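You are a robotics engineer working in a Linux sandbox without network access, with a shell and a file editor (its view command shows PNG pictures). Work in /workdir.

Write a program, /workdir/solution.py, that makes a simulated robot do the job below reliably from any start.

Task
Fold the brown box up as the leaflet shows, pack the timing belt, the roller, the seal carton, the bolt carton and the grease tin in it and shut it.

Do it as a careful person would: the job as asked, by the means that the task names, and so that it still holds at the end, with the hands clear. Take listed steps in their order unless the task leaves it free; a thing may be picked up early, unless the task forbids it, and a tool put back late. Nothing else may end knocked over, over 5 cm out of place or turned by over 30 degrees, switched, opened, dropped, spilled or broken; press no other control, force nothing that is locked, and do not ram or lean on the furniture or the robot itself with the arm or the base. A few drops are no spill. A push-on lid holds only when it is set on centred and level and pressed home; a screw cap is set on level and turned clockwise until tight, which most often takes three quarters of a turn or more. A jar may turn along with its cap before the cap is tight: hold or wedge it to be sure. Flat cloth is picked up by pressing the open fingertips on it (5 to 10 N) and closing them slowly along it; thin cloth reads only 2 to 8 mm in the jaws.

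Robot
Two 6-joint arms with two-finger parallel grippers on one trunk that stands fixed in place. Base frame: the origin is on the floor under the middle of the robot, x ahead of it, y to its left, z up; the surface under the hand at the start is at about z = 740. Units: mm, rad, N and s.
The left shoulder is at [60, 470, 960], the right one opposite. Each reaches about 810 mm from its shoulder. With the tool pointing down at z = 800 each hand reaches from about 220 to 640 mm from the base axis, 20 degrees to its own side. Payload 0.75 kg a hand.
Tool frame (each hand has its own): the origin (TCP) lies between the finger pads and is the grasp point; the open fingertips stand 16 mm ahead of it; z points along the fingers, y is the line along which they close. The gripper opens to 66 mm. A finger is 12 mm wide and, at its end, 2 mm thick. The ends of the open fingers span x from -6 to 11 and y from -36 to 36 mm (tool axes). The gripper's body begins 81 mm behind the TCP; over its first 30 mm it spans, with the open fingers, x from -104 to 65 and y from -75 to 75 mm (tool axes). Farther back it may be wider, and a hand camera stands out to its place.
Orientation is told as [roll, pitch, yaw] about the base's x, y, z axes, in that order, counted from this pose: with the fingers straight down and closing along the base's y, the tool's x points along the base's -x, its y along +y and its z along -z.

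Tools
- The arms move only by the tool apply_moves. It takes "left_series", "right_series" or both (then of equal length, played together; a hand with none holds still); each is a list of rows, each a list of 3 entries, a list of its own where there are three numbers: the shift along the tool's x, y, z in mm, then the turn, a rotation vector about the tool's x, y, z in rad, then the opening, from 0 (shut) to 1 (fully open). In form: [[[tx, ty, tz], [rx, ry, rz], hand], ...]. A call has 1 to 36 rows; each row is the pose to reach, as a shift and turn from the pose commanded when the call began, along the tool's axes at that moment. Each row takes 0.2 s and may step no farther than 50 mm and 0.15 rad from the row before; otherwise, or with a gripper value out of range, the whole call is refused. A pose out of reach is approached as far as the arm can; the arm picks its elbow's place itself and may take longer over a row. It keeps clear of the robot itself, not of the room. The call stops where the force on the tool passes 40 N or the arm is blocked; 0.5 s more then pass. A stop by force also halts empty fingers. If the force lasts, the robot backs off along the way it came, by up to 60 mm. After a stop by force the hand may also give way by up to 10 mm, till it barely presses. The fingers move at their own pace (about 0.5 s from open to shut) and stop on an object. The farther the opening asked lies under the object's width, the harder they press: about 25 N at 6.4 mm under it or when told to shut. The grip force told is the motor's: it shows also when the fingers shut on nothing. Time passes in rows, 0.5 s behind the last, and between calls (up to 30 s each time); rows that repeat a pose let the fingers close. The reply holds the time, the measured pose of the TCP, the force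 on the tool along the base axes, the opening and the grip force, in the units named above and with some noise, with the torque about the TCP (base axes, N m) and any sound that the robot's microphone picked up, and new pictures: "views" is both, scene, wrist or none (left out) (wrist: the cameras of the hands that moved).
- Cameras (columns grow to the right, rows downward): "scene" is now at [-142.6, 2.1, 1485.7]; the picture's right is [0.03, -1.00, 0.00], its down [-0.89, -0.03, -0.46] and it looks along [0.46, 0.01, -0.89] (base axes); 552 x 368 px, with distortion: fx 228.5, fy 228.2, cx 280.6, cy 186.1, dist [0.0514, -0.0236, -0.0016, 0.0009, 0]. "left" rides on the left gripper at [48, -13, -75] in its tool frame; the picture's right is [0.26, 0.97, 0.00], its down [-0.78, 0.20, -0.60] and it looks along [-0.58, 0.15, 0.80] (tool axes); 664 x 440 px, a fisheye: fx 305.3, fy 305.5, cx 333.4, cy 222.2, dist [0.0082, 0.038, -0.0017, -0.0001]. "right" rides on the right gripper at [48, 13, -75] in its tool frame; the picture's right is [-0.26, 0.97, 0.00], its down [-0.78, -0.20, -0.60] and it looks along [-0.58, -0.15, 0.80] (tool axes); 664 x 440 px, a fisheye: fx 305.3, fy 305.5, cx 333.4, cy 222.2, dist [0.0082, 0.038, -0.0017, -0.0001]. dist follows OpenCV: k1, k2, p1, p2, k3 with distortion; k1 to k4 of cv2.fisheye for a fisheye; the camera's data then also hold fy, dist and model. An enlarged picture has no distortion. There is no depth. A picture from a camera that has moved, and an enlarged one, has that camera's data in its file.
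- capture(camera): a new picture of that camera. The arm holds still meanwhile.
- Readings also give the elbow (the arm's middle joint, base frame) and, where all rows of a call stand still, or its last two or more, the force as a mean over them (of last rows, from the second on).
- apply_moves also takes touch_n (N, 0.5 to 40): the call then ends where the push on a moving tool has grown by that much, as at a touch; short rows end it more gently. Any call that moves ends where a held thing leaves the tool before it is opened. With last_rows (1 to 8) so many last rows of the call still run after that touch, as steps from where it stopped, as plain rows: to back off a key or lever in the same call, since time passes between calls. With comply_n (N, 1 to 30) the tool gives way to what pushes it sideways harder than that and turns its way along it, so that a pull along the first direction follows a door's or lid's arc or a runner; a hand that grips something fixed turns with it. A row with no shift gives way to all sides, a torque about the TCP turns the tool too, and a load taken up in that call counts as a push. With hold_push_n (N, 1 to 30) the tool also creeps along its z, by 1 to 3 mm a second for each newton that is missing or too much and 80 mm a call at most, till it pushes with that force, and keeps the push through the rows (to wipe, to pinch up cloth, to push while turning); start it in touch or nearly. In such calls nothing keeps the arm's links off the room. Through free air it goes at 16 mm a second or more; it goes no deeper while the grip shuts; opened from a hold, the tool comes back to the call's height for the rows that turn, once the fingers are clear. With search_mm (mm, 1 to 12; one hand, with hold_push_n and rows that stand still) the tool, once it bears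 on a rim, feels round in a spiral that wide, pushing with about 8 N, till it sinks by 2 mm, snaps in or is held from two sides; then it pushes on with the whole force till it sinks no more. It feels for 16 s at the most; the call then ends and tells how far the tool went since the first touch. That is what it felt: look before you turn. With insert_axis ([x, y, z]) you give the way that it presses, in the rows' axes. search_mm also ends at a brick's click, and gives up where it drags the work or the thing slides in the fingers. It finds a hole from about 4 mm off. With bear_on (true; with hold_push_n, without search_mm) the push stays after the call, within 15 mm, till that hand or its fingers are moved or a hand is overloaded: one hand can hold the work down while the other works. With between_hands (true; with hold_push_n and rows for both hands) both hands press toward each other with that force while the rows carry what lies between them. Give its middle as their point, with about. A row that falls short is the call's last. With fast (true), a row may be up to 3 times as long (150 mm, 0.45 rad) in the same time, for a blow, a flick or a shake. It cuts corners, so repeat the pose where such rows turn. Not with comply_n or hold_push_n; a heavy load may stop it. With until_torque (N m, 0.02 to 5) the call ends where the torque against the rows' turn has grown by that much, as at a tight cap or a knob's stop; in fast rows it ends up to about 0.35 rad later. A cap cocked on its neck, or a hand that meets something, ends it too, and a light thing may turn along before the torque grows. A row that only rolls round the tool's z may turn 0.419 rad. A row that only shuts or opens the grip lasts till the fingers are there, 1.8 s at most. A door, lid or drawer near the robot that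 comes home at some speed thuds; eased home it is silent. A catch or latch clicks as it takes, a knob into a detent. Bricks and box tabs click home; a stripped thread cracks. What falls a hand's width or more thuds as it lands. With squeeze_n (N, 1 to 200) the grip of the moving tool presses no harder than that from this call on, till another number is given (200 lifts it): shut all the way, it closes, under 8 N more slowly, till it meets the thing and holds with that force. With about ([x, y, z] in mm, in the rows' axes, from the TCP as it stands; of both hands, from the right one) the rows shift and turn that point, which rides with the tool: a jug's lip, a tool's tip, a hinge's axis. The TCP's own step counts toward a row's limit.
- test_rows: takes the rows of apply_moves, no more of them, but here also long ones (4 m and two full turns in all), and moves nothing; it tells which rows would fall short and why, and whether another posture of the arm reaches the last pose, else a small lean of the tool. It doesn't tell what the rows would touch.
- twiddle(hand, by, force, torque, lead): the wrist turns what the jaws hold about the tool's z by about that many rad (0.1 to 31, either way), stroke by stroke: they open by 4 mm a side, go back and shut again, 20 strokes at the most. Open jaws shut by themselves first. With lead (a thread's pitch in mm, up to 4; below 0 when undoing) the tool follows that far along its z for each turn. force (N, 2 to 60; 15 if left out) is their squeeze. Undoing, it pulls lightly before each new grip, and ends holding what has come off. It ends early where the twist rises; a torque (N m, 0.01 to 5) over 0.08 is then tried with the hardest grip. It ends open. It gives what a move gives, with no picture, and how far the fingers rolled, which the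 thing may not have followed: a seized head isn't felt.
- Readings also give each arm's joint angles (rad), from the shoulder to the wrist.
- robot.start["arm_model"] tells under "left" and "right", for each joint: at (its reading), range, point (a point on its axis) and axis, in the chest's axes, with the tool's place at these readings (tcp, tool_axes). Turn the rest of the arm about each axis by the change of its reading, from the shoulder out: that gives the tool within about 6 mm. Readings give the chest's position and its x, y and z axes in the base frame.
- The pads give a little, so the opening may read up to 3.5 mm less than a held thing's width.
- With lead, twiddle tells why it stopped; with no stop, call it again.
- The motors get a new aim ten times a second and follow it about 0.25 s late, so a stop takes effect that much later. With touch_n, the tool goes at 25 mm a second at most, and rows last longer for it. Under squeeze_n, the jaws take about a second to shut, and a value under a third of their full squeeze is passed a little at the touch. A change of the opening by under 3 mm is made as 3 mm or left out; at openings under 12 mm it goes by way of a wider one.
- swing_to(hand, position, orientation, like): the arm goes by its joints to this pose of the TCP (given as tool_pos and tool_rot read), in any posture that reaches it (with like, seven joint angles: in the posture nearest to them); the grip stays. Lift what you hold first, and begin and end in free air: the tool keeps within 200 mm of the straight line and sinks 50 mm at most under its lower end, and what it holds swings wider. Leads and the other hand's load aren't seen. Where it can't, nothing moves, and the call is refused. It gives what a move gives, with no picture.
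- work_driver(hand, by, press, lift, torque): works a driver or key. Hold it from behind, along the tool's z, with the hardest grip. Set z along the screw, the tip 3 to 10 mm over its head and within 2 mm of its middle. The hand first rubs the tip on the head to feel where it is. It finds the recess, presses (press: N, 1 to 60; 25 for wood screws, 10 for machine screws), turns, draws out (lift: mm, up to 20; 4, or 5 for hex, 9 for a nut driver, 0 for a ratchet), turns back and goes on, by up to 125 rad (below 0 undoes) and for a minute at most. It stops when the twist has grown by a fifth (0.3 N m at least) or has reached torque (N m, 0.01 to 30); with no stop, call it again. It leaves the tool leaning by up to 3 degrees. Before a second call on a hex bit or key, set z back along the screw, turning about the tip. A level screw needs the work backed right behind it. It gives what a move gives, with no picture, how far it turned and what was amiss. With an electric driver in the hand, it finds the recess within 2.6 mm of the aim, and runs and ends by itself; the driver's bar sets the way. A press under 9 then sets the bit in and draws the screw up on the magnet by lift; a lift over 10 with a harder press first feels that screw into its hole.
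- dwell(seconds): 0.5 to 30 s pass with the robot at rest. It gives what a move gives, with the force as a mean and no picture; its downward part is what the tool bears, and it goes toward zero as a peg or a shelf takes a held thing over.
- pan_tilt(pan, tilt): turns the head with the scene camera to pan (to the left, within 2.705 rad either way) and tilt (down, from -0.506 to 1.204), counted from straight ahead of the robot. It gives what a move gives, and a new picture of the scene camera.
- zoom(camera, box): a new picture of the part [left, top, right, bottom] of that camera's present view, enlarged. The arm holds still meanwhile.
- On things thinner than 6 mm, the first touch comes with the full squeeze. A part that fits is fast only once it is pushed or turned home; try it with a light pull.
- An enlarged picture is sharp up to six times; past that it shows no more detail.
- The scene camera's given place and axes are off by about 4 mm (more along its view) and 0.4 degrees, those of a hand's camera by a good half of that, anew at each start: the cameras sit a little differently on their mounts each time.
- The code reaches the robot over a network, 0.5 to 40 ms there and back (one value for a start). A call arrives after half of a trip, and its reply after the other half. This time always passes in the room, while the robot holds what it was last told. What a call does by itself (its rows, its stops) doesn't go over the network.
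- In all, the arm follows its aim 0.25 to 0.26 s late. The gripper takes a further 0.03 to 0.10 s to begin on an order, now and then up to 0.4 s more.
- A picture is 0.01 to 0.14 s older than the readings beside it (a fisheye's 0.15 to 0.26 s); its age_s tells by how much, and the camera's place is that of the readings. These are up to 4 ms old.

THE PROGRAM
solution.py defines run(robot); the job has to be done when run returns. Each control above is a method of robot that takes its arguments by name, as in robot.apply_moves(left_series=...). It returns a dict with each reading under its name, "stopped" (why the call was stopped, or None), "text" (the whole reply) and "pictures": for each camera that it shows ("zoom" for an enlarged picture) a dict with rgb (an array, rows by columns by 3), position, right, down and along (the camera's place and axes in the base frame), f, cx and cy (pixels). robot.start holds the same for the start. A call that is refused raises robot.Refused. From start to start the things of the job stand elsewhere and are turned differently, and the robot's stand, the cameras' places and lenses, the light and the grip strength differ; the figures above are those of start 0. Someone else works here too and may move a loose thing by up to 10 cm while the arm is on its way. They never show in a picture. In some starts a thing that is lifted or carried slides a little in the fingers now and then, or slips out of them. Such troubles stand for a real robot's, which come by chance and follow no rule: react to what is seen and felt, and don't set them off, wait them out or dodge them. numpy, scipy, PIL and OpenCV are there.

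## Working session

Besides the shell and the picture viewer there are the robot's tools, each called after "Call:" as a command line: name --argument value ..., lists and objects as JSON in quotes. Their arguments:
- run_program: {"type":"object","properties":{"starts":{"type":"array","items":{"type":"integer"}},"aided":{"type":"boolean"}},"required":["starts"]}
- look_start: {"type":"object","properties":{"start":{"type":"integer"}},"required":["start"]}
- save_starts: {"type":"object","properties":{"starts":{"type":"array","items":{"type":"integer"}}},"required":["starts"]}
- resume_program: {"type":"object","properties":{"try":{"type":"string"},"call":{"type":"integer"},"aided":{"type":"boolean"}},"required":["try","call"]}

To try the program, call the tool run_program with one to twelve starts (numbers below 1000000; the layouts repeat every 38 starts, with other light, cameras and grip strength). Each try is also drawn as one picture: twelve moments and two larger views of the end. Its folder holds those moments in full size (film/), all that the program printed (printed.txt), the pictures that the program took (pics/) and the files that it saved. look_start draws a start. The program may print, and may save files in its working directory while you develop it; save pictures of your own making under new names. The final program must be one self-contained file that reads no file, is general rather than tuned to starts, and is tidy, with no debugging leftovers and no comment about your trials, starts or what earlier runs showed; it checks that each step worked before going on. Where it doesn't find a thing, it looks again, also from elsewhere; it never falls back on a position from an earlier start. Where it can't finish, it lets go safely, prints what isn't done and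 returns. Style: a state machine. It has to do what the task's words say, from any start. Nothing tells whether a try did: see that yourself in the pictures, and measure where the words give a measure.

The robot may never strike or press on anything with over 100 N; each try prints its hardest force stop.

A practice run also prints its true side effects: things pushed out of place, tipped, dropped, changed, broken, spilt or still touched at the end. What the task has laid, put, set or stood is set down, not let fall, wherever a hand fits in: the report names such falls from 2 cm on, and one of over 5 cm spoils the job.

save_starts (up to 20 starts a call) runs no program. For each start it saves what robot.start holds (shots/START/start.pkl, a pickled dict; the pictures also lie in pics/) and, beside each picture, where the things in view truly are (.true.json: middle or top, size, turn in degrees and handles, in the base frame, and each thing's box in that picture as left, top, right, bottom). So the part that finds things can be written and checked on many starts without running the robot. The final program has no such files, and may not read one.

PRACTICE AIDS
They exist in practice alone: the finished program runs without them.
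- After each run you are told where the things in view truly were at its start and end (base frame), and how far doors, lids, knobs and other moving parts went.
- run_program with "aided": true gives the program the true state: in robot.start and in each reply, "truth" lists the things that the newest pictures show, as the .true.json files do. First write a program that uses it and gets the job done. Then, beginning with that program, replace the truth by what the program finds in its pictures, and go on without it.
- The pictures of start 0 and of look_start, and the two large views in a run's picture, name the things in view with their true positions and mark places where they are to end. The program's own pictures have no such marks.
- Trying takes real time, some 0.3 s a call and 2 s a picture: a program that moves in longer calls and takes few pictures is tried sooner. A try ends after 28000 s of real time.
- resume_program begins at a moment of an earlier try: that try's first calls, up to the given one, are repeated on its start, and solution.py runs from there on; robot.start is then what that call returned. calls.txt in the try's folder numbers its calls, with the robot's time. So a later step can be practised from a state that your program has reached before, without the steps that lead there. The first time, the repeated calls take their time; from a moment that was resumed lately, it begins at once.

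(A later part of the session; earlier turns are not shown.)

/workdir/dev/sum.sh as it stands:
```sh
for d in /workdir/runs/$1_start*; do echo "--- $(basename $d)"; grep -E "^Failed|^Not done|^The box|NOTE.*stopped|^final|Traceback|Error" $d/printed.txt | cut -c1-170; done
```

Call:
run_program --starts '[48,57,58,59,62,76,77,78,79,80,81,82]' --aided true

```text
start 48: the program ran to its end; ended at 1680 s after 922 calls; force stops 0; side effects: none; picture: runs/145_start48/film.png
truly, at the start (base frame, mm): brown box middle [361.0, -129.0, 741.0], turned -1.0 degrees; timing belt middle [648.0, -448.0, 753.0], turned -67.0 degrees; brown box inside top [361.0, -127.0, 743.0], turned -1.0 degrees; roller middle [395.0, -496.0, 753.0], turned -18.0 degrees; seal carton middle [543.0, 185.0, 751.0], turned -55.0 degrees; bolt carton middle [401.0, 295.0, 752.0], turned -42.0 degrees; grease tin middle [700.0, 180.0, 752.0], turned 137.0 degrees; brown box lid middle [366.0, 97.0, 741.0], turned to 0.0 degrees (shut 90.0, open 0.0); brown box left lid wing middle [251.0, 103.0, 741.0], turned to 0.0 degrees (shut 90.0, open 0.0); brown box lid flap middle [369.0, 203.0, 741.0], turned to 0.0 degrees (shut 90.0, open 0.0); brown box back wall middle [364.0, -13.0, 741.0], turned to -0.0 degrees (shut 90.0, open 0.0); brown box right lid wing middle [482.0, 98.0, 741.0], turned to 0.0 degrees (shut 90.0, open 0.0); brown box left back ear middle [238.0, -11.0, 741.0], turned to 0.0 degrees (shut 90.0, open 0.0); brown box left side middle [235.0, -126.0, 741.0], turned to 0.0 degrees (shut 90.0, open 0.0); brown box front wall middle [358.0, -245.0, 741.0], turned to -0.0 degrees (shut 90.0, open 0.0); brown box left front ear middle [232.0, -243.0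, 741.0], turned to -0.0 degrees (shut 90.0, open 0.0)
truly, at the end (base frame, mm): brown box middle [370.0, -20.0, 741.0], turned -2.0 degrees; timing belt middle [316.0, -11.0, 756.0], turned 87.0 degrees; brown box inside top [370.0, -18.0, 743.0], turned -2.0 degrees; scrap tray middle [425.0, 610.0, 753.0], turned -90.0 degrees; vice jaw middle [183.0, -880.0, 950.0], slid to -0.0 (shut 0.0, open 80.0)
truly, parts that move: brown box lid turns from 90 (shut) to 0 (open) degrees: 0 at the start, -0.3 to 93.6 on the way, 93.6 at the end; brown box left lid wing turns from 90 (shut) to 0 (open) degrees: 0 at the start, 0 to 158.2 on the way, 89.4 at the end; brown box lid flap turns from 90 (shut) to 0 (open) degrees: 0 at the start, 0 to 107.1 on the way, 86 at the end; brown box back wall turns from 90 (shut) to 0 (open) degrees: -0 at the start, -0.2 to 90.5 on the way, 87.4 at the end; brown box right lid wing turns from 90 (shut) to 0 (open) degrees: 0 at the start, 0 to 164 on the way, 89.7 at the end; brown box left back ear turns from 90 (shut) to 0 (open) degrees: 0 at the start, -70.9 to 157.9 on the way, 89.4 at the end; brown box left side turns from 90 (shut) to 0 (open) degrees: 0 at the start, 0 to 158.8 on the way, 89.4 at the end; brown box front wall turns from 90 (shut) to 0 (open) degrees: -0 at the start, -0.2 to 90.7 on the way, 89.4 at the end

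start 57: the program ran to its end; ended at 1790 s after 959 calls; force stops 1, the hardest at 40 N; side effects: none; picture: runs/145_start57/film.png
truly, at the start (base frame, mm): brown box middle [328.0, -68.0, 741.0], turned 25.0 degrees; timing belt middle [495.0, -430.0, 753.0], turned -20.0 degrees; brown box inside top [327.0, -67.0, 743.0], turned 25.0 degrees; roller middle [358.0, -466.0, 753.0], turned -18.0 degrees; seal carton middle [400.0, 382.0, 751.0], turned 116.0 degrees; bolt carton middle [616.0, 185.0, 752.0], turned -31.0 degrees; grease tin middle [496.0, 230.0, 752.0], turned 154.0 degrees; brown box right lid wing middle [336.0, 189.0, 741.0], turned to 0.0 degrees (shut 90.0, open 0.0); brown box right back ear middle [393.0, 89.0, 741.0], turned to 0.0 degrees (shut 90.0, open 0.0); brown box lid middle [232.0, 137.0, 741.0], turned to -0.0 degrees (shut 90.0, open 0.0); brown box back wall middle [279.0, 37.0, 741.0], turned to -0.0 degrees (shut 90.0, open 0.0); brown box front wall middle [377.0, -173.0, 741.0], turned to -0.0 degrees (shut 90.0, open 0.0); brown box left front ear middle [264.0, -228.0, 741.0], turned to -0.0 degrees (shut 90.0, open 0.0); brown box wall top middle [388.0, -198.0, 741.0], turned to -0.0 degrees (shut 90.0, open 0.0); brown box left side middle [214.0, -121.0, 741.0], turned to 0.0 degrees (shut 90.0, open 0.0); brown box inner wall middle [400.0, -222.0, 741.0], turned to -0.0 degrees (shut 90.0, open 0.0)
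truly, at the end (base frame, mm): brown box middle [373.0, -28.0, 741.0], turned -1.0 degrees; timing belt middle [319.0, -20.0, 756.0], turned -90.0 degrees; brown box inside top [373.0, -27.0, 743.0], turned -1.0 degrees; vice jaw middle [183.0, -830.0, 950.0], slid to -0.0 (shut 0.0, open 80.0); scrap tray middle [425.0, 660.0, 753.0], turned -90.0 degrees
truly, parts that move: brown box right lid wing turns from 90 (shut) to 0 (open) degrees: 0 at the start, 0 to 156.3 on the way, 89.6 at the end; brown box right back ear turns from 90 (shut) to 0 (open) degrees: 0 at the start, -76 to 158.1 on the way, 89.6 at the end; brown box lid turns from 90 (shut) to 0 (open) degrees: -0 at the start, -0.4 to 89.6 on the way, 89.6 at the end; brown box back wall turns from 90 (shut) to 0 (open) degrees: -0 at the start, -0.2 to 90.5 on the way, 90 at the end; brown box front wall turns from 90 (shut) to 0 (open) degrees: -0 at the start, -0.2 to 90.7 on the way, 89.5 at the end; brown box left front ear turns from 90 (shut) to 0 (open) degrees: -0 at the start, -67.6 to 149.8 on the way, 89.6 at the end; brown box wall top turns from 90 (shut) to 0 (open) degrees: -0 at the start, -0 to 83.3 on the way, 80.1 at the end; brown box left side turns from 90 (shut) to 0 (open) degrees: 0 at the start, 0 to 157.3 on the way, 88.7 at the end

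start 58: the program ran to its end; ended at 1758 s after 957 calls; force stops 3, the hardest at 40 N; side effects: none; picture: runs/145_start58/film.png
truly, at the start (base frame, mm): brown box middle [301.0, -110.0, 741.0], turned -14.0 degrees; timing belt middle [615.0, -427.0, 753.0], turned 69.0 degrees; brown box inside top [302.0, -109.0, 743.0], turned -14.0 degrees; roller middle [379.0, -412.0, 753.0], turned -108.0 degrees; seal carton middle [325.0, 339.0, 751.0], turned 176.0 degrees; bolt carton middle [471.0, 265.0, 752.0], turned -140.0 degrees; grease tin middle [698.0, 256.0, 752.0], turned -107.0 degrees; brown box right front ear middle [393.0, -255.0, 741.0], turned to -0.0 degrees (shut 90.0, open 0.0); brown box front wall middle [272.0, -222.0, 741.0], turned to -0.0 degrees (shut 90.0, open 0.0); brown box wall top middle [266.0, -249.0, 741.0], turned to -0.0 degrees (shut 90.0, open 0.0); brown box left lid wing middle [246.0, 141.0, 741.0], turned to 0.0 degrees (shut 90.0, open 0.0); brown box left back ear middle [208.0, 32.0, 741.0], turned to 0.0 degrees (shut 90.0, open 0.0); brown box back wall middle [330.0, 2.0, 741.0], turned to -0.0 degrees (shut 90.0, open 0.0); brown box lid middle [357.0, 109.0, 741.0], turned to 0.0 degrees (shut 90.0, open 0.0); brown box inner wall middle [259.0, -275.0, 741.0], turned to 0.0 degrees (shut 90.0, open 0.0); brown box right side middle [423.0, -142.0, 741.0], turned to 0.0 degrees (shut 90.0, open 0.0)
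truly, at the end (base frame, mm): brown box middle [376.0, -25.0, 741.0], turned 1.0 degrees; timing belt middle [320.0, -20.0, 756.0], turned 91.0 degrees; brown box inside top [376.0, -23.0, 743.0], turned 1.0 degrees; vice jaw middle [183.0, -830.0, 950.0], slid to -0.0 (shut 0.0, open 80.0); scrap tray middle [425.0, 660.0, 753.0], turned -90.0 degrees
truly, parts that move: brown box right front ear turns from 90 (shut) to 0 (open) degrees: -0 at the start, -74.4 to 145.2 on the way, 89.6 at the end; brown box front wall turns from 90 (shut) to 0 (open) degrees: -0 at the start, -0.2 to 90.6 on the way, 89.4 at the end; brown box wall top turns from 90 (shut) to 0 (open) degrees: -0 at the start, -0.1 to 97.5 on the way, 92.5 at the end; brown box left lid wing turns from 90 (shut) to 0 (open) degrees: 0 at the start, 0 to 162.6 on the way, 90 at the end; brown box left back ear turns from 90 (shut) to 0 (open) degrees: 0 at the start, -70.1 to 159.8 on the way, 89.4 at the end; brown box back wall turns from 90 (shut) to 0 (open) degrees: -0 at the start, -0.2 to 90.5 on the way, 87.3 at the end; brown box lid turns from 90 (shut) to 0 (open) degrees: 0 at the start, -0.3 to 92.7 on the way, 92.7 at the end; brown box inner wall turns from 90 (shut) to 0 (open) degrees: 0 at the start, -0.2 to 109.1 on the way, 86.6 at the end

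start 59: the program ran to its end; ended at 1684 s after 917 calls; force stops 0; side effects: none; picture: runs/145_start59/film.png
truly, at the start (base frame, mm): brown box middle [429.0, -123.0, 741.0], turned 25.0 degrees; timing belt middle [637.0, -443.0, 753.0], turned 146.0 degrees; brown box inside top [428.0, -121.0, 743.0], turned 25.0 degrees; roller middle [296.0, -400.0, 753.0], turned -13.0 degrees; seal carton middle [421.0, 302.0, 751.0], turned 39.0 degrees; bolt carton middle [514.0, 274.0, 752.0], turned -144.0 degrees; grease tin middle [715.0, 287.0, 752.0], turned -15.0 degrees; brown box lid middle [334.0, 82.0, 741.0], turned to 0.0 degrees (shut 90.0, open 0.0); brown box left side middle [315.0, -176.0, 741.0], turned to 0.0 degrees (shut 90.0, open 0.0); brown box back wall middle [380.0, -18.0, 741.0], turned to -0.0 degrees (shut 90.0, open 0.0); brown box lid flap middle [289.0, 179.0, 741.0], turned to 0.0 degrees (shut 90.0, open 0.0); brown box right lid wing middle [437.0, 134.0, 741.0], turned to 0.0 degrees (shut 90.0, open 0.0); brown box left front ear middle [364.0, -282.0, 741.0], turned to -0.0 degrees (shut 90.0, open 0.0); brown box left lid wing middle [227.0, 37.0, 741.0], turned to 0.0 degrees (shut 90.0, open 0.0); brown box front wall middle [477.0, -228.0, 741.0], turned to -0.0 degrees (shut 90.0, open 0.0); brown box wall top middle [489.0, -253.0, 741.0], turned to -0.0 degrees (shut 90.0, open 0.0)
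truly, at the end (base frame, mm): brown box middle [374.0, -21.0, 741.0], turned 1.0 degrees; timing belt middle [320.0, -17.0, 756.0], turned -89.0 degrees; brown box inside top [374.0, -19.0, 743.0], turned 1.0 degrees; vice jaw middle [233.0, -830.0, 950.0], slid to -0.0 (shut 0.0, open 80.0); vice screw bar middle [158.0, -830.0, 926.0], turned to -0.0 degrees (shut 0.0, open 200.0); scrap tray middle [475.0, 660.0, 753.0], turned -90.0 degrees
truly, parts that move: brown box lid turns from 90 (shut) to 0 (open) degrees: 0 at the start, -0.4 to 90 on the way, 90 at the end; brown box left side turns from 90 (shut) to 0 (open) degrees: 0 at the start, 0 to 158.4 on the way, 88.9 at the end; brown box back wall turns from 90 (shut) to 0 (open) degrees: -0 at the start, -0.2 to 90.5 on the way, 90 at the end; brown box lid flap turns from 90 (shut) to 0 (open) degrees: 0 at the start, 0 to 108.8 on the way, 90.1 at the end; brown box right lid wing turns from 90 (shut) to 0 (open) degrees: 0 at the start, 0 to 167.1 on the way, 89.9 at the end; brown box left front ear turns from 90 (shut) to 0 (open) degrees: -0 at the start, -69.5 to 143.9 on the way, 89.6 at the end; brown box left lid wing turns from 90 (shut) to 0 (open) degrees: 0 at the start, 0 to 161.5 on the way, 90.2 at the end; brown box front wall turns from 90 (shut) to 0 (open) degrees: -0 at the start, -0.2 to 90.8 on the way, 89.4 at the end

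start 62: the program ran to its end; ended at 1714 s after 917 calls; force stops 0; side effects: none; picture: runs/145_start62/film.png
truly, at the start (base frame, mm): brown box middle [309.0, -85.0, 741.0], turned -23.0 degrees; timing belt middle [425.0, -370.0, 753.0], turned 26.0 degrees; brown box inside top [310.0, -83.0, 743.0], turned -23.0 degrees; roller middle [393.0, -485.0, 753.0], turned -64.0 degrees; seal carton middle [313.0, 342.0, 751.0], turned 4.0 degrees; bolt carton middle [484.0, 385.0, 752.0], turned 175.0 degrees; grease tin middle [623.0, 253.0, 752.0], turned -175.0 degrees; brown box right side middle [425.0, -134.0, 741.0], turned to 0.0 degrees (shut 90.0, open 0.0); brown box right front ear middle [379.0, -242.0, 741.0], turned to -0.0 degrees (shut 90.0, open 0.0); brown box lid middle [397.0, 124.0, 741.0], turned to 0.0 degrees (shut 90.0, open 0.0); brown box left lid wing middle [292.0, 172.0, 741.0], turned to 0.0 degrees (shut 90.0, open 0.0); brown box back wall middle [354.0, 22.0, 741.0], turned to -0.0 degrees (shut 90.0, open 0.0); brown box front wall middle [264.0, -191.0, 741.0], turned to -0.0 degrees (shut 90.0, open 0.0); brown box right back ear middle [470.0, -28.0, 741.0], turned to 0.0 degrees (shut 90.0, open 0.0); brown box left back ear middle [239.0, 70.0, 741.0], turned to 0.0 degrees (shut 90.0, open 0.0); brown box wall top middle [253.0, -217.0, 741.0], turned to -0.0 degrees (shut 90.0, open 0.0)
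truly, at the end (base frame, mm): brown box middle [371.0, -28.0, 741.0], turned -1.0 degrees; timing belt middle [318.0, -23.0, 756.0], turned 91.0 degrees; brown box inside top [371.0, -26.0, 743.0], turned -1.0 degrees; vice jaw middle [183.0, -780.0, 950.0], slid to -0.0 (shut 0.0, open 80.0); vice screw bar middle [108.0, -780.0, 926.0], turned to -0.0 degrees (shut 0.0, open 200.0); scrap tray middle [425.0, 710.0, 753.0], turned -90.0 degrees
truly, parts that move: brown box right side turns from 90 (shut) to 0 (open) degrees: 0 at the start, 0 to 160.4 on the way, 89.4 at the end; brown box right front ear turns from 90 (shut) to 0 (open) degrees: -0 at the start, -76.5 to 147 on the way, 89.6 at the end; brown box lid turns from 90 (shut) to 0 (open) degrees: 0 at the start, -0.4 to 92.8 on the way, 92.8 at the end; brown box left lid wing turns from 90 (shut) to 0 (open) degrees: 0 at the start, 0 to 160.2 on the way, 89.4 at the end; brown box back wall turns from 90 (shut) to 0 (open) degrees: -0 at the start, -0.2 to 90.5 on the way, 87.3 at the end; brown box front wall turns from 90 (shut) to 0 (open) degrees: -0 at the start, -0.2 to 90.6 on the way, 89.4 at the end; brown box right back ear turns from 90 (shut) to 0 (open) degrees: 0 at the start, -76.5 to 156.2 on the way, 89.4 at the end; brown box left back ear turns from 90 (shut) to 0 (open) degrees: 0 at the start, -66.7 to 158.7 on the way, 89.4 at the end

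start 76: the program ran to its end; ended at 1640 s after 902 calls; force stops 0; side effects: none; picture: runs/145_start76/film.png
truly, at the start (base frame, mm): brown box middle [386.0, -140.0, 741.0], turned -10.0 degrees; timing belt middle [377.0, -413.0, 753.0], turned -6.0 degrees; brown box inside top [387.0, -138.0, 743.0], turned -10.0 degrees; roller middle [679.0, -340.0, 753.0], turned 98.0 degrees; seal carton middle [429.0, 380.0, 751.0], turned -71.0 degrees; bolt carton middle [488.0, 258.0, 752.0], turned 88.0 degrees; grease tin middle [315.0, 238.0, 752.0], turned 60.0 degrees; brown box front wall middle [366.0, -254.0, 741.0], turned to -0.0 degrees (shut 90.0, open 0.0); brown box wall top middle [362.0, -281.0, 741.0], turned to -0.0 degrees (shut 90.0, open 0.0); brown box left side middle [263.0, -118.0, 741.0], turned to 0.0 degrees (shut 90.0, open 0.0); brown box right side middle [510.0, -162.0, 741.0], turned to 0.0 degrees (shut 90.0, open 0.0); brown box back wall middle [406.0, -26.0, 741.0], turned to -0.0 degrees (shut 90.0, open 0.0); brown box inner wall middle [357.0, -308.0, 741.0], turned to 0.0 degrees (shut 90.0, open 0.0); brown box left front ear middle [242.0, -234.0, 741.0], turned to -0.0 degrees (shut 90.0, open 0.0); brown box right front ear middle [490.0, -278.0, 741.0], turned to -0.0 degrees (shut 90.0, open 0.0); brown box left back ear middle [283.0, -5.0, 741.0], turned to 0.0 degrees (shut 90.0, open 0.0)
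truly, at the end (base frame, mm): brown box middle [375.0, -25.0, 741.0], turned 1.0 degrees; timing belt middle [321.0, -19.0, 756.0], turned 94.0 degrees; brown box inside top [375.0, -23.0, 743.0], turned 1.0 degrees; vice jaw middle [233.0, -830.0, 950.0], slid to -0.0 (shut 0.0, open 80.0); vice screw bar middle [158.0, -830.0, 926.0], turned to -0.0 degrees (shut 0.0, open 200.0); scrap tray middle [475.0, 660.0, 753.0], turned -90.0 degrees
truly, parts that move: brown box front wall turns from 90 (shut) to 0 (open) degrees: -0 at the start, -0.2 to 90.7 on the way, 89.4 at the end; brown box wall top turns from 90 (shut) to 0 (open) degrees: -0 at the start, -0.1 to 98.2 on the way, 92.4 at the end; brown box left side turns from 90 (shut) to 0 (open) degrees: 0 at the start, 0 to 158 on the way, 89.5 at the end; brown box right side turns from 90 (shut) to 0 (open) degrees: 0 at the start, 0 to 159.6 on the way, 89.5 at the end; brown box back wall turns from 90 (shut) to 0 (open) degrees: -0 at the start, -0.2 to 90.5 on the way, 87.3 at the end; brown box inner wall turns from 90 (shut) to 0 (open) degrees: 0 at the start, -1.3 to 109.7 on the way, 86.8 at the end; brown box left front ear turns from 90 (shut) to 0 (open) degrees: -0 at the start, -67.2 to 147.3 on the way, 89.6 at the end; brown box right front ear turns from 90 (shut) to 0 (open) degrees: -0 at the start, -74 to 145.9 on the way, 89.6 at the end

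start 77: the program ran to its end; ended at 1663 s after 911 calls; force stops 0; side effects: none; picture: runs/145_start77/film.png
truly, at the start (base frame, mm): brown box middle [422.0, -105.0, 741.0], turned -4.0 degrees; timing belt middle [437.0, -501.0, 753.0], turned -66.0 degrees; brown box inside top [422.0, -104.0, 743.0], turned -4.0 degrees; roller middle [279.0, -335.0, 753.0], turned -10.0 degrees; seal carton middle [477.0, 392.0, 751.0], turned 101.0 degrees; bolt carton middle [693.0, 340.0, 752.0], turned -98.0 degrees; grease tin middle [298.0, 277.0, 752.0], turned 91.0 degrees; brown box front wall middle [413.0, -221.0, 741.0], turned to -0.0 degrees (shut 90.0, open 0.0); brown box wall top middle [411.0, -248.0, 741.0], turned to -0.0 degrees (shut 90.0, open 0.0); brown box left front ear middle [288.0, -213.0, 741.0], turned to -0.0 degrees (shut 90.0, open 0.0); brown box inner wall middle [409.0, -275.0, 741.0], turned to 0.0 degrees (shut 90.0, open 0.0); brown box left side middle [297.0, -96.0, 741.0], turned to 0.0 degrees (shut 90.0, open 0.0); brown box right front ear middle [538.0, -232.0, 741.0], turned to -0.0 degrees (shut 90.0, open 0.0); brown box right side middle [547.0, -115.0, 741.0], turned to 0.0 degrees (shut 90.0, open 0.0); brown box left lid wing middle [324.0, 132.0, 741.0], turned to 0.0 degrees (shut 90.0, open 0.0); brown box back wall middle [431.0, 10.0, 741.0], turned to -0.0 degrees (shut 90.0, open 0.0)
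truly, at the end (base frame, mm): brown box middle [372.0, -24.0, 741.0], turned 0.0 degrees; timing belt middle [319.0, -18.0, 756.0], turned 89.0 degrees; brown box inside top [372.0, -22.0, 743.0], turned 0.0 degrees; vice jaw middle [233.0, -780.0, 950.0], slid to -0.0 (shut 0.0, open 80.0); vice screw bar middle [158.0, -780.0, 926.0], turned to -0.0 degrees (shut 0.0, open 200.0); scrap tray middle [475.0, 710.0, 753.0], turned -90.0 degrees
truly, parts that move: brown box front wall turns from 90 (shut) to 0 (open) degrees: -0 at the start, -0.2 to 90.6 on the way, 89.5 at the end; brown box wall top turns from 90 (shut) to 0 (open) degrees: -0 at the start, -0.1 to 84 on the way, 80.5 at the end; brown box left front ear turns from 90 (shut) to 0 (open) degrees: -0 at the start, -68.2 to 147.2 on the way, 89.6 at the end; brown box inner wall turns from 90 (shut) to 0 (open) degrees: 0 at the start, 0 to 129.3 on the way, 98.5 at the end; brown box left side turns from 90 (shut) to 0 (open) degrees: 0 at the start, 0 to 158.1 on the way, 88.7 at the end; brown box right front ear turns from 90 (shut) to 0 (open) degrees: -0 at the start, -77.6 to 146.5 on the way, 89.6 at the end; brown box right side turns from 90 (shut) to 0 (open) degrees: 0 at the start, 0 to 160.7 on the way, 88.7 at the end; brown box left lid wing turns from 90 (shut) to 0 (open) degrees: 0 at the start, 0 to 159.1 on the way, 89.4 at the end

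start 78: the program ran to its end; ended at 1781 s after 956 calls; force stops 1, the hardest at 40 N; side effects: none; picture: runs/145_start78/film.png
truly, at the start (base frame, mm): brown box middle [450.0, -161.0, 741.0], turned 22.0 degrees; timing belt middle [586.0, -441.0, 753.0], turned 124.0 degrees; brown box inside top [449.0, -160.0, 743.0], turned 22.0 degrees; roller middle [352.0, -389.0, 753.0], turned 175.0 degrees; seal carton middle [553.0, 198.0, 751.0], turned -159.0 degrees; bolt carton middle [350.0, 249.0, 752.0], turned -121.0 degrees; grease tin middle [645.0, 351.0, 752.0], turned 112.0 degrees; brown box left lid wing middle [257.0, 9.0, 741.0], turned to 0.0 degrees (shut 90.0, open 0.0); brown box lid flap middle [326.0, 147.0, 741.0], turned to 0.0 degrees (shut 90.0, open 0.0); brown box lid middle [365.0, 49.0, 741.0], turned to 0.0 degrees (shut 90.0, open 0.0); brown box left side middle [333.0, -208.0, 741.0], turned to 0.0 degrees (shut 90.0, open 0.0); brown box left front ear middle [377.0, -317.0, 741.0], turned to -0.0 degrees (shut 90.0, open 0.0); brown box left back ear middle [290.0, -101.0, 741.0], turned to 0.0 degrees (shut 90.0, open 0.0); brown box front wall middle [493.0, -269.0, 741.0], turned to -0.0 degrees (shut 90.0, open 0.0); brown box back wall middle [406.0, -54.0, 741.0], turned to -0.0 degrees (shut 90.0, open 0.0); brown box wall top middle [503.0, -294.0, 741.0], turned to -0.0 degrees (shut 90.0, open 0.0)
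truly, at the end (base frame, mm): brown box middle [379.0, -26.0, 741.0], turned 1.0 degrees; timing belt middle [325.0, -22.0, 756.0], turned -90.0 degrees; brown box inside top [379.0, -25.0, 743.0], turned 1.0 degrees; vice jaw middle [283.0, -830.0, 950.0], slid to -0.0 (shut 0.0, open 80.0); vice screw bar middle [208.0, -830.0, 926.0], turned to -0.0 degrees (shut 0.0, open 200.0); scrap tray middle [525.0, 660.0, 753.0], turned -90.0 degrees
truly, parts that move: brown box left lid wing turns from 90 (shut) to 0 (open) degrees: 0 at the start, 0 to 159.1 on the way, 90.2 at the end; brown box lid flap turns from 90 (shut) to 0 (open) degrees: 0 at the start, 0 to 108.5 on the way, 86.8 at the end; brown box lid turns from 90 (shut) to 0 (open) degrees: 0 at the start, -0.4 to 92.7 on the way, 92.7 at the end; brown box left side turns from 90 (shut) to 0 (open) degrees: 0 at the start, 0 to 158.6 on the way, 89.5 at the end; brown box left front ear turns from 90 (shut) to 0 (open) degrees: -0 at the start, -71.2 to 148 on the way, 89.6 at the end; brown box left back ear turns from 90 (shut) to 0 (open) degrees: 0 at the start, -71.2 to 158.2 on the way, 89.4 at the end; brown box front wall turns from 90 (shut) to 0 (open) degrees: -0 at the start, -0.2 to 90.6 on the way, 89.4 at the end; brown box back wall turns from 90 (shut) to 0 (open) degrees: -0 at the start, -0.2 to 90.5 on the way, 87.4 at the end

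start 79: the program ran to its end; ended at 1762 s after 948 calls; force stops 0; side effects: none; picture: runs/145_start79/film.png
truly, at the start (base frame, mm): brown box middle [471.0, -46.0, 741.0], turned -5.0 degrees; timing belt middle [647.0, -276.0, 753.0], turned -160.0 degrees; brown box inside top [471.0, -44.0, 743.0], turned -5.0 degrees; roller middle [495.0, -353.0, 753.0], turned -121.0 degrees; seal carton middle [696.0, 361.0, 751.0], turned 65.0 degrees; bolt carton middle [570.0, 406.0, 752.0], turned -100.0 degrees; grease tin middle [358.0, 323.0, 752.0], turned 149.0 degrees; brown box left front ear middle [336.0, -152.0, 741.0], turned to -0.0 degrees (shut 90.0, open 0.0); brown box left side middle [346.0, -35.0, 741.0], turned to 0.0 degrees (shut 90.0, open 0.0); brown box front wall middle [461.0, -161.0, 741.0], turned to -0.0 degrees (shut 90.0, open 0.0); brown box wall top middle [459.0, -188.0, 741.0], turned to -0.0 degrees (shut 90.0, open 0.0); brown box inner wall middle [456.0, -215.0, 741.0], turned to 0.0 degrees (shut 90.0, open 0.0); brown box left back ear middle [355.0, 80.0, 741.0], turned to 0.0 degrees (shut 90.0, open 0.0); brown box back wall middle [480.0, 70.0, 741.0], turned to -0.0 degrees (shut 90.0, open 0.0); brown box left lid wing middle [375.0, 193.0, 741.0], turned to 0.0 degrees (shut 90.0, open 0.0); brown box right front ear middle [586.0, -173.0, 741.0], turned to -0.0 degrees (shut 90.0, open 0.0)
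truly, at the end (base frame, mm): brown box middle [371.0, -30.0, 741.0], turned 0.0 degrees; timing belt middle [316.0, -22.0, 756.0], turned 89.0 degrees; brown box inside top [371.0, -28.0, 743.0], turned 0.0 degrees; seal carton middle [376.0, 6.0, 754.0], turned 89.0 degrees; vice jaw middle [283.0, -730.0, 950.0], slid to -0.0 (shut 0.0, open 80.0); vice screw bar middle [208.0, -730.0, 926.0], turned to -0.0 degrees (shut 0.0, open 200.0)
truly, parts that move: brown box left front ear turns from 90 (shut) to 0 (open) degrees: -0 at the start, -72.2 to 160.8 on the way, 89.6 at the end; brown box left side turns from 90 (shut) to 0 (open) degrees: 0 at the start, 0 to 159.2 on the way, 89.5 at the end; brown box front wall turns from 90 (shut) to 0 (open) degrees: -0 at the start, -0.8 to 90.6 on the way, 89.4 at the end; brown box wall top turns from 90 (shut) to 0 (open) degrees: -0 at the start, -0 to 97.6 on the way, 92.3 at the end; brown box inner wall turns from 90 (shut) to 0 (open) degrees: 0 at the start, 0 to 109.7 on the way, 86.8 at the end; brown box left back ear turns from 90 (shut) to 0 (open) degrees: 0 at the start, -72.2 to 156.5 on the way, 89.4 at the end; brown box back wall turns from 90 (shut) to 0 (open) degrees: -0 at the start, -0.2 to 90.5 on the way, 87.4 at the end; brown box left lid wing turns from 90 (shut) to 0 (open) degrees: 0 at the start, 0 to 158.6 on the way, 89.9 at the end

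start 80: the program ran to its end; ended at 1774 s after 960 calls; force stops 1, the hardest at 40 N; side effects: none; picture: runs/145_start80/film.png
truly, at the start (base frame, mm): brown box middle [346.0, -86.0, 741.0], turned -12.0 degrees; timing belt middle [657.0, -327.0, 753.0], turned -144.0 degrees; brown box inside top [346.0, -85.0, 743.0], turned -12.0 degrees; roller middle [399.0, -413.0, 753.0], turned -76.0 degrees; seal carton middle [380.0, 447.0, 751.0], turned 168.0 degrees; bolt carton middle [367.0, 325.0, 752.0], turned 3.0 degrees; grease tin middle [564.0, 351.0, 752.0], turned -109.0 degrees; brown box lid flap middle [412.0, 239.0, 741.0], turned to 0.0 degrees (shut 90.0, open 0.0); brown box lid middle [391.0, 135.0, 741.0], turned to 0.0 degrees (shut 90.0, open 0.0); brown box left lid wing middle [278.0, 162.0, 741.0], turned to 0.0 degrees (shut 90.0, open 0.0); brown box right lid wing middle [505.0, 115.0, 741.0], turned to 0.0 degrees (shut 90.0, open 0.0); brown box back wall middle [369.0, 27.0, 741.0], turned to -0.0 degrees (shut 90.0, open 0.0); brown box left back ear middle [246.0, 52.0, 741.0], turned to 0.0 degrees (shut 90.0, open 0.0); brown box left side middle [222.0, -61.0, 741.0], turned to 0.0 degrees (shut 90.0, open 0.0); brown box right back ear middle [492.0, 2.0, 741.0], turned to 0.0 degrees (shut 90.0, open 0.0); brown box left front ear middle [199.0, -176.0, 741.0], turned to -0.0 degrees (shut 90.0, open 0.0)
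truly, at the end (base frame, mm): brown box middle [380.0, -23.0, 741.0], turned 1.0 degrees; timing belt middle [326.0, -20.0, 756.0], turned -88.0 degrees; brown box inside top [380.0, -21.0, 743.0], turned 1.0 degrees; vice jaw middle [233.0, -780.0, 950.0], slid to -0.0 (shut 0.0, open 80.0); vice screw bar middle [158.0, -780.0, 926.0], turned to -0.0 degrees (shut 0.0, open 200.0); scrap tray middle [475.0, 710.0, 753.0], turned -90.0 degrees
truly, parts that move: brown box lid flap turns from 90 (shut) to 0 (open) degrees: 0 at the start, 0 to 109.2 on the way, 86.8 at the end; brown box lid turns from 90 (shut) to 0 (open) degrees: 0 at the start, -0.3 to 92.7 on the way, 92.7 at the end; brown box left lid wing turns from 90 (shut) to 0 (open) degrees: 0 at the start, 0 to 158.2 on the way, 89.5 at the end; brown box right lid wing turns from 90 (shut) to 0 (open) degrees: 0 at the start, 0 to 158.8 on the way, 87.7 at the end; brown box back wall turns from 90 (shut) to 0 (open) degrees: -0 at the start, -0.2 to 90.5 on the way, 87.3 at the end; brown box left back ear turns from 90 (shut) to 0 (open) degrees: 0 at the start, -69.9 to 156 on the way, 89.4 at the end; brown box left side turns from 90 (shut) to 0 (open) degrees: 0 at the start, 0 to 158.6 on the way, 89.4 at the end; brown box right back ear turns from 90 (shut) to 0 (open) degrees: 0 at the start, -77.2 to 158 on the way, 89.4 at the end

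start 81: the program ran to its end; ended at 1827 s after 980 calls; force stops 0; side effects: none; picture: runs/145_start81/film.png
truly, at the start (base frame, mm): brown box middle [308.0, -122.0, 741.0], turned 1.0 degrees; timing belt middle [408.0, -385.0, 753.0], turned -127.0 degrees; brown box inside top [308.0, -120.0, 743.0], turned 1.0 degrees; roller middle [512.0, -302.0, 753.0], turned -93.0 degrees; seal carton middle [299.0, 355.0, 751.0], turned -32.0 degrees; bolt carton middle [604.0, 267.0, 752.0], turned -135.0 degrees; grease tin middle [457.0, 260.0, 752.0], turned -174.0 degrees; brown box right side middle [433.0, -120.0, 741.0], turned to 0.0 degrees (shut 90.0, open 0.0); brown box right front ear middle [435.0, -238.0, 741.0], turned to -0.0 degrees (shut 90.0, open 0.0); brown box front wall middle [309.0, -238.0, 741.0], turned to -0.0 degrees (shut 90.0, open 0.0); brown box wall top middle [310.0, -265.0, 741.0], turned to -0.0 degrees (shut 90.0, open 0.0); brown box inner wall middle [310.0, -292.0, 741.0], turned to 0.0 degrees (shut 90.0, open 0.0); brown box lid middle [304.0, 104.0, 741.0], turned to 0.0 degrees (shut 90.0, open 0.0); brown box lid flap middle [303.0, 210.0, 741.0], turned to 0.0 degrees (shut 90.0, open 0.0); brown box right lid wing middle [420.0, 109.0, 741.0], turned to 0.0 degrees (shut 90.0, open 0.0); brown box right back ear middle [431.0, -5.0, 741.0], turned to 0.0 degrees (shut 90.0, open 0.0)
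truly, at the end (base frame, mm): brown box middle [378.0, -32.0, 741.0], turned -1.0 degrees; timing belt middle [324.0, -25.0, 756.0], turned 90.0 degrees; brown box inside top [378.0, -30.0, 743.0], turned -1.0 degrees; seal carton middle [383.0, 7.0, 754.0], turned -1.0 degrees; vice jaw middle [133.0, -780.0, 950.0], slid to -0.0 (shut 0.0, open 80.0); scrap tray middle [375.0, 710.0, 753.0], turned -90.0 degrees
truly, parts that move: brown box right side turns from 90 (shut) to 0 (open) degrees: 0 at the start, 0 to 160.3 on the way, 89.5 at the end; brown box right front ear turns from 90 (shut) to 0 (open) degrees: -0 at the start, -76.4 to 147.4 on the way, 89.6 at the end; brown box front wall turns from 90 (shut) to 0 (open) degrees: -0 at the start, -0.7 to 90.6 on the way, 89.4 at the end; brown box wall top turns from 90 (shut) to 0 (open) degrees: -0 at the start, -0 to 97.6 on the way, 92.4 at the end; brown box inner wall turns from 90 (shut) to 0 (open) degrees: 0 at the start, 0 to 109.9 on the way, 86.8 at the end; brown box lid turns from 90 (shut) to 0 (open) degrees: 0 at the start, -0.3 to 92.8 on the way, 92.8 at the end; brown box lid flap turns from 90 (shut) to 0 (open) degrees: 0 at the start, 0 to 108.8 on the way, 86.8 at the end; brown box right lid wing turns from 90 (shut) to 0 (open) degrees: 0 at the start, 0 to 162.7 on the way, 91.1 at the end

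start 82: the program ran to its end; ended at 1763 s after 935 calls; force stops 0; side effects: none; picture: runs/145_start82/film.png
truly, at the start (base frame, mm): brown box middle [462.0, -27.0, 741.0], turned 11.0 degrees; timing belt middle [616.0, -286.0, 753.0], turned 109.0 degrees; brown box inside top [462.0, -25.0, 743.0], turned 11.0 degrees; roller middle [327.0, -289.0, 753.0], turned 152.0 degrees; seal carton middle [423.0, 463.0, 751.0], turned -150.0 degrees; bolt carton middle [667.0, 389.0, 752.0], turned -57.0 degrees; grease tin middle [524.0, 447.0, 752.0], turned 101.0 degrees; brown box left side middle [338.0, -50.0, 741.0], turned to 0.0 degrees (shut 90.0, open 0.0); brown box left front ear middle [361.0, -166.0, 741.0], turned to -0.0 degrees (shut 90.0, open 0.0); brown box left back ear middle [317.0, 63.0, 741.0], turned to 0.0 degrees (shut 90.0, open 0.0); brown box front wall middle [484.0, -141.0, 741.0], turned to -0.0 degrees (shut 90.0, open 0.0); brown box wall top middle [489.0, -167.0, 741.0], turned to -0.0 degrees (shut 90.0, open 0.0); brown box inner wall middle [494.0, -194.0, 741.0], turned to 0.0 degrees (shut 90.0, open 0.0); brown box back wall middle [440.0, 87.0, 741.0], turned to -0.0 degrees (shut 90.0, open 0.0); brown box lid flap middle [400.0, 300.0, 741.0], turned to 0.0 degrees (shut 90.0, open 0.0); brown box left lid wing middle [305.0, 177.0, 741.0], turned to 0.0 degrees (shut 90.0, open 0.0)
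truly, at the end (base frame, mm): brown box middle [373.0, -23.0, 741.0], turned 0.0 degrees; timing belt middle [320.0, -17.0, 756.0], turned 92.0 degrees; brown box inside top [373.0, -22.0, 743.0], turned 0.0 degrees; vice jaw middle [283.0, -680.0, 950.0], slid to -0.0 (shut 0.0, open 80.0); vice screw bar middle [208.0, -680.0, 926.0], turned to -0.0 degrees (shut 0.0, open 200.0)
truly, parts that move: brown box left side turns from 90 (shut) to 0 (open) degrees: 0 at the start, 0 to 159.1 on the way, 89.5 at the end; brown box left front ear turns from 90 (shut) to 0 (open) degrees: -0 at the start, -72.5 to 145.8 on the way, 89.6 at the end; brown box left back ear turns from 90 (shut) to 0 (open) degrees: 0 at the start, -72.5 to 159.7 on the way, 89.4 at the end; brown box front wall turns from 90 (shut) to 0 (open) degrees: -0 at the start, -0.2 to 90.6 on the way, 89.4 at the end; brown box wall top turns from 90 (shut) to 0 (open) degrees: -0 at the start, -0.1 to 97.4 on the way, 93 at the end; brown box inner wall turns from 90 (shut) to 0 (open) degrees: 0 at the start, 0 to 109.2 on the way, 86.2 at the end; brown box back wall turns from 90 (shut) to 0 (open) degrees: -0 at the start, -0.2 to 90.5 on the way, 87.4 at the end; brown box lid flap turns from 90 (shut) to 0 (open) degrees: 0 at the start, 0 to 107.6 on the way, 86.7 at the end
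```

```bash
cd /workdir; cp -r src src_bak_145; sh dev/sum.sh 145 | cut -c1-230; tail -qn3 runs/145_*/printed.txt | grep -v "^ *$" | cut -c1-100 | sort | uniq -c
```

```text
--- 145_start48
Failed to raise the far side: the seal carton is not in the fingers.
The box is folded, packed and shut.
final 
--- 145_start57
   NOTE[101] stopped in row 22 (left hand): the force on the tool passed its limit at 40 N drag:1282 bring:1970 prepare:1982
Failed to raise the far side: a move was stopped: stopped in row 22 (left hand): the force on the tool passed its limit at 40 N (the readings are from after the stop); th
   NOTE[243] stopped in row 11 (right hand): the held thing left the tool pinch:1351 raise_flap:1412 side:2003
The box is folded, packed and shut.
final 
--- 145_start58
Failed to raise the far side: the roller is not in the fingers.
   NOTE[131] stopped in row 7 (right hand): the force on the tool passed its limit at 40 N drag:1282 bring:1970 prepare:1982
Failed to raise the far side: a move was stopped: stopped in row 7 (right hand): the force on the tool passed its limit at 40 N (the readings are from after the stop); th
   NOTE[145] stopped in row 20 (right hand): the force on the tool passed its limit at 40 N drag:1282 bring:1970 prepare:1982
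Failed to raise the far side: a move was stopped: stopped in row 20 (right hand): the force on the tool passed its limit at 40 N (the readings are from after the stop); t
   NOTE[159] stopped in row 5 (right hand): the force on the tool passed its limit at 40 N drag:1282 bring:1970 prepare:1982
Failed to raise the far side: a move was stopped: stopped in row 5 (right hand): the force on the tool passed its limit at 40 N (the readings are from after the stop); th
The box is folded, packed and shut.
final 
--- 145_start59
Failed to raise the far side: the bolt carton is not in the fingers.
   NOTE[99] stopped in row 1 (left hand): the held thing left the tool travel:551 set_down:1759 carry:1775
Failed to raise the far side: a part slipped out of the fingers.
The box is folded, packed and shut.
final 
--- 145_start62
Failed to pack the bolt carton: the bolt carton is not where it was.
The box is folded, packed and shut.
final 
--- 145_start76
   NOTE[158] stopped in row 11 (right hand): the held thing left the tool pinch:1351 raise_flap:1414 side:2003
   NOTE[528] stopped in row 11 (left hand): the held thing left the tool pinch:1351 raise_flap:1414 wing:2071
The box is folded, packed and shut.
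final 
--- 145_start77
   NOTE[191] stopped in row 11 (right hand): the held thing left the tool pinch:1351 raise_flap:1412 side:2003
The box is folded, packed and shut.
final 
--- 145_start78
   NOTE[497] stopped in row 5 (left hand): the force on the tool passed its limit at 40 N lock_front:1512 front:2057
Failed to lock the front wall: a move was stopped: stopped in row 5 (left hand): the force on the tool passed its limit at 40 N (the readings are from after the stop); th
The box is folded, packed and shut.
final 
--- 145_start79
   NOTE[129] stopped in row 11 (right hand): the held thing left the tool pinch:1351 raise_flap:1412 side:2003
Failed to pack the timing belt: the timing belt is not in the fingers.
The box is folded, packed and shut.
final 
--- 145_start80
Failed to raise the far side: the bolt carton is not in the fingers.
   NOTE[95] stopped in row 5 (right hand): the force on the tool passed its limit at 40 N drag:1282 bring:1970 prepare:1982
Failed to raise the far side: a move was stopped: stopped in row 5 (right hand): the force on the tool passed its limit at 40 N (the readings are from after the stop); th
   NOTE[214] stopped in row 11 (right hand): the held thing left the tool pinch:1351 raise_flap:1412 side:2003
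The box is folded, packed and shut.
final 
--- 145_start81
   NOTE[174] stopped in row 11 (right hand): the held thing left the tool pinch:1351 raise_flap:1414 side:2003
The box is folded, packed and shut.
final 
--- 145_start82
   NOTE[803] stopped in row 3 (left hand): the held thing left the tool shift:527 carry:1774 pack:2100
Failed to pack the grease tin: a part slipped out of the fingers.
The box is folded, packed and shut.
final 
     12 The box is folded, packed and shut.
     12 final 
```

```bash
cd /workdir && sed -n 1,60p runs/145_start58/printed.txt | cut -c1-200 | grep -v "anchor\|spot" ; grep -n "drag" runs/145_start58/moves.txt | head -24 | cut -c1-260
```

```text
== survey the table @call 1 t=1
  map_table[9] (array([580., -70.]), np.float64(195.0), [np.float64(-742.0)], [np.float64(592.0)], {'timi': [609.0, -426.0], 'roll': [374.0, -411.0], 'seal': [317.0, 338.0], 'bolt': [464.0, 265.0], 'g
== calibrate the arms @call 10 t=14
  look0[11] s q=0.99 at [ 294.8 -110.4  -14.1] err [-6.2 -0.   0.4]
  look1[55] s q=1.00 at [ 294.8 -110.4  -14.1] err [-6.2 -0.   0.4]
  map_table[59] (array([584., -74.]), np.float64(195.0), [np.float64(-742.0)], [np.float64(592.0)], {'timi': [608.0, -430.0], 'roll': [373.0, -412.0], 'seal': [325.0, 338.0], 'bolt': [473.0, 263.0], '
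== raise the far side @call 60 t=115
  look2[61] s q=1.00 at [ 297.7 -111.1  -14.8] err [-3.3 -0.7 -0.3]
  plan[62] ('roller', np.float64(0.96), 'right', (90, 0), array([ 400., -460.,  740.]))
Failed to raise the far side: the roller is not in the fingers.
== raise the far side @call 72 t=131
  look3[73] s q=1.00 at [ 297.7 -111.1  -14.8] err [-3.3 -0.7 -0.3]
  plan[74] ('roller', np.float64(0.97), 'right', (90, 0), array([ 360., -460.,  740.]))
  look4[90] s q=0.99 at [ 297.8 -111.1  -14.8] err [-3.2 -0.7 -0.3]
  plan[91] ('seal carton', np.float64(0.99), 'left', (90, 0), array([380., 390., 740.]))
  look5[107] s q=1.00 at [ 297.7 -111.1  -14.8] err [-3.3 -0.7 -0.3]
  plan[108] ('bolt carton', np.float64(0.96), 'left', (90, 0), array([460., 390., 740.]))
  look6[125] s q=1.00 at [ 297.7 -111.1  -14.8] err [-3.3 -0.7 -0.3]
   NOTE[131] stopped in row 7 (right hand): the force on the tool passed its limit at 40 N drag:1282 bring:1970 prepare:1982
Failed to raise the far side: a move was stopped: stopped in row 7 (right hand): the force on the tool passed its limit at 40 N (the readings are from after the stop); the commanded pose is now the me
== raise the far side @call 138 t=245
  look7[139] s q=1.00 at [ 304.2 -107.8  -14.4] err [-3.4 -1.  -0.3]
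   NOTE[145] stopped in row 20 (right hand): the force on the tool passed its limit at 40 N drag:1282 bring:1970 prepare:1982
Failed to raise the far side: a move was stopped: stopped in row 20 (right hand): the force on the tool passed its limit at 40 N (the readings are from after the stop); the commanded pose is now the m
== raise the far side @call 152 t=278
  look8[153] s q=1.00 at [371.4 -73.3  -5.4] err [-2.6 -1.3 -0.4]
   NOTE[159] stopped in row 5 (right hand): the force on the tool passed its limit at 40 N drag:1282 bring:1970 prepare:1982
Failed to raise the far side: a move was stopped: stopped in row 5 (right hand): the force on the tool passed its limit at 40 N (the readings are from after the stop); the commanded pose is now the me
== raise the far side @call 166 t=308
  look9[167] s q=1.00 at [374.1 -71.5  -5. ] err [-2.9 -1.5 -0.5]
  drag[174] [385. -60.   0.]
  look10[177] s q=0.99 at [383.2 -62.1  -1.5] err [-2.6 -1.7 -0.5]
  look11[184] r q=1.00 at [384.1 -63.9  -1.4] err [-2.5 -1.7 -0.4] fs=0/0 ffe=0/0 fbe=1/0
  look12[196] r q=0.99 at [382.7 -64.9  -1.9] err [-2.7 -1.7 -0.4] fs=12/12 ffe=-0/0 fbe=1/0
  look13[208] r q=0.99 at [380.  -66.8  -3. ] err [-2.8 -1.4 -0.5] fs=26/26 ffe=-1/0 fbe=2/0
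  look14[227] r q=1.00 at [379.7 -67.3  -3.2] err [-2.7 -1.7 -0.5] fs=92/91 ffe=-38/-38 fbe=-37/-38
== raise the near side @call 230 t=423
  look15[232] s q=1.00 at [380.5 -67.8  -2.8] err [-2.7 -1.6 -0.5]
  drag[239] [401. -60.   0.]
  look16[242] s q=0.99 at [398.6 -61.   -1.1] err [-2.6 -1.8 -0.4]
  look17[249] r q=1.00 at [399.5 -62.7  -1.2] err [-2.7 -1.7 -0.5] ns=1/0 nfe=-0/-0 nbe=-0/0
  look18[261] r q=0.99 at [400.6 -63.5  -1.2] err [-2.8 -2.1 -0.3] ns=22/22 nfe=0/-0 nbe=-0/0
  look19[273] r q=1.00 at [401.6 -63.5  -1.2] err [-2.8 -2.1 -0.3] ns=34/33 nfe=0/-0 nbe=-1/0
  look20[291] r q=0.99 at [402.6 -63.9  -0.8] err [-2.8 -1.7 -0.5] ns=91/90 nfe=-37/-36 nbe=-36/-36
103:126 travel:551 approach:1191 drag:1259 | r* at [ 291. -135.   70.] err [ 0.9 -0.  -0.7] push [0. 0. 0.] F [-2. -2.  1.] w 65.8/66 g 0 # 
104:127 approach:1193 drag:1259 bring:1970 | r* at [ 291. -135.   14.] err [-1.3  0.4 -0.2] push [0. 0. 0.] F [0. 1. 0.] w 65.8/66 g 0 # 
105:128 travel:551 approach:1191 drag:1259 | l* at [358. 116.  70.] err [-0.2 -2.   0.9] push [0. 0. 0.] F [-2.  4.  0.] w 65.5/66 g 0 # 
106:129 approach:1193 drag:1259 bring:1970 | l* at [358. 116.  14.] err [-1.  -1.1  2.4] push [0. 0. 0.] F [ 0. -0.  1.] w 65.5/66 g 0 # 
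107:130 drag:1260 bring:1970 prepare:1982 | l* at [358. 116.   4.] err [-3.3  1.7 -0.3] push [  0.   0. -12.] F [-2.  4. 18.] w 64.8/66 g 0 | r* at [ 291. -135.    4.] err [-3.  -1.7  0.3] push [  0.   0. -12.] F [-3. -5. 21.] w 64.8/66 g 0 # 
108:131 drag:1282 bring:1970 prepare:1982 | l* at [385. 175.   4.] err [-26.3 -53.4  -0. ] push [ 1.  2. -7.] F [-2.  2.  5.] w 65.8/66 g 0 | r* at [385. -85.   4.] err [-87.4 -45.6   0.3] push [  9.   7. -18.] F [3. 3. 4.] w 65.8/66 g 0 # 
114:140 travel:551 approach:1191 drag:1259 | r* at [ 298. -132.   70.] err [-2.4  2.9 -0.1] push [0. 0. 0.] F [-1. -3.  1.] w 65.8/66 g 0 # 
115:141 approach:1193 drag:1259 bring:1970 | r* at [ 298. -132.   14.] err [-2.3  3.4 -1.4] push [0. 0. 0.] F [-1. -0.  2.] w 65.8/66 g 0 # 
116:142 travel:551 approach:1191 drag:1259 | l* at [363. 120.  70.] err [ 0.1 -2.   0.4] push [0. 0. 0.] F [-2.  2.  2.] w 65.5/66 g 0 # 
117:143 approach:1193 drag:1259 bring:1970 | l* at [363. 120.  14.] err [-0.4 -0.5  0.3] push [0. 0. 0.] F [ 0. -1.  1.] w 65.5/66 g 0 # 
118:144 drag:1260 bring:1970 prepare:1982 | l* at [363. 120.   4.] err [-1.9  2.1 -0.2] push [  0.   0. -12.] F [-4.  6. 20.] w 64.8/66 g 0 | r* at [ 298. -132.    4.] err [-3.7  1.5  0.3] push [  0.   0. -12.] F [-2. -5. 22.] w 64.8/66 g 0 # 
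119:145 drag:1282 bring:1970 prepare:1982 | l* at [385. 175.   4.] err [-1.8 -4.6  0.1] push [ 1.  2. -7.] F [-2.  1.  4.] w 65.5/66 g 0 | r* at [385. -85.   4.] err [-11.1  -2.4   0.6] push [  9.   7. -18.] F [2. 4. 5.] w 66.0/66 g 0 # 
125:154 travel:551 approach:1191 drag:1259 | r* at [369. -98.  70.] err [ 0.4 -0.3 -0.4] push [0. 0. 0.] F [-3. -2.  1.] w 65.8/66 g 0 # 
126:155 approach:1193 drag:1259 bring:1970 | r* at [369. -98.  14.] err [-0.5 -0.5 -1.2] push [0. 0. 0.] F [ 0. -0.  1.] w 65.8/66 g 0 # 
127:156 travel:551 approach:1191 drag:1259 | l* at [394. 161.  70.] err [-0.5 -0.2  0.3] push [0. 0. 0.] F [-2.  2.  1.] w 65.5/66 g 0 # 
128:157 approach:1193 drag:1259 bring:1970 | l* at [394. 161.  14.] err [ 1.2 -1.8 -0.6] push [0. 0. 0.] F [ 0. -0.  1.] w 65.5/66 g 0 # 
129:158 drag:1260 bring:1970 prepare:1982 | l* at [394. 161.   4.] err [-1.9  1.  -0.3] push [  0.   0. -12.] F [-2.  2. 19.] w 64.8/66 g 0 | r* at [369. -98.   4.] err [-2.1 -1.5  0.3] push [  0.   0. -12.] F [-4. -6. 22.] w 64.8/66 g 0 # 
130:159 drag:1282 bring:1970 prepare:1982 | l* at [385. 175.   4.] err [  7.2 -11.    0.2] push [-2.  2. -7.] F [-1.  2.  5.] w 65.5/66 g 0 | r* at [385. -85.   4.] err [-14.1 -11.9   0.5] push [  9.   7. -18.] F [ 1. -0.  6.] w 65.5/66 g 0 # 
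136:168 travel:551 approach:1191 drag:1259 | r* at [372. -96.  70.] err [ 0.9 -1.   1.5] push [0. 0. 0.] F [-2. -2.  1.] w 65.8/66 g 0 # 
137:169 approach:1193 drag:1259 bring:1970 | r* at [372. -96.  14.] err [ 1.3 -0.8 -0.4] push [0. 0. 0.] F [0. 0. 1.] w 65.8/66 g 0 # 
138:170 travel:551 approach:1191 drag:1259 | l* at [394. 163.  70.] err [ 0.9  2.4 -1.3] push [0. 0. 0.] F [-3.  2.  1.] w 65.5/66 g 0 # 
139:171 approach:1193 drag:1259 bring:1970 | l* at [394. 163.  14.] err [2.2 1.1 0.5] push [0. 0. 0.] F [ 0. -1.  1.] w 65.5/66 g 0 # 
140:172 drag:1260 bring:1970 prepare:1982 | l* at [394. 163.   4.] err [-0.1  3.2 -0.3] push [  0.   0. -12.] F [-2.  4. 19.] w 64.8/66 g 0 | r* at [372. -96.   4.] err [-0.7 -3.7  0.8] push [  0.   0. -12.] F [-6. -6. 21.] w 64.8/66 g 0 # 
141:173 drag:1282 bring:1970 prepare:1982 | l* at [385. 175.   4.] err [1.5 2.2 0.2] push [ -4.   3. -11.] F [ 5. -4.  7.] w 65.5/66 g 0 | r* at [385. -85.   5.] err [ 1.5 -0.2 -0.2] push [  7.   6. -14.] F [-8. -7. 15.] w 66.0/66 g 0 # 
```

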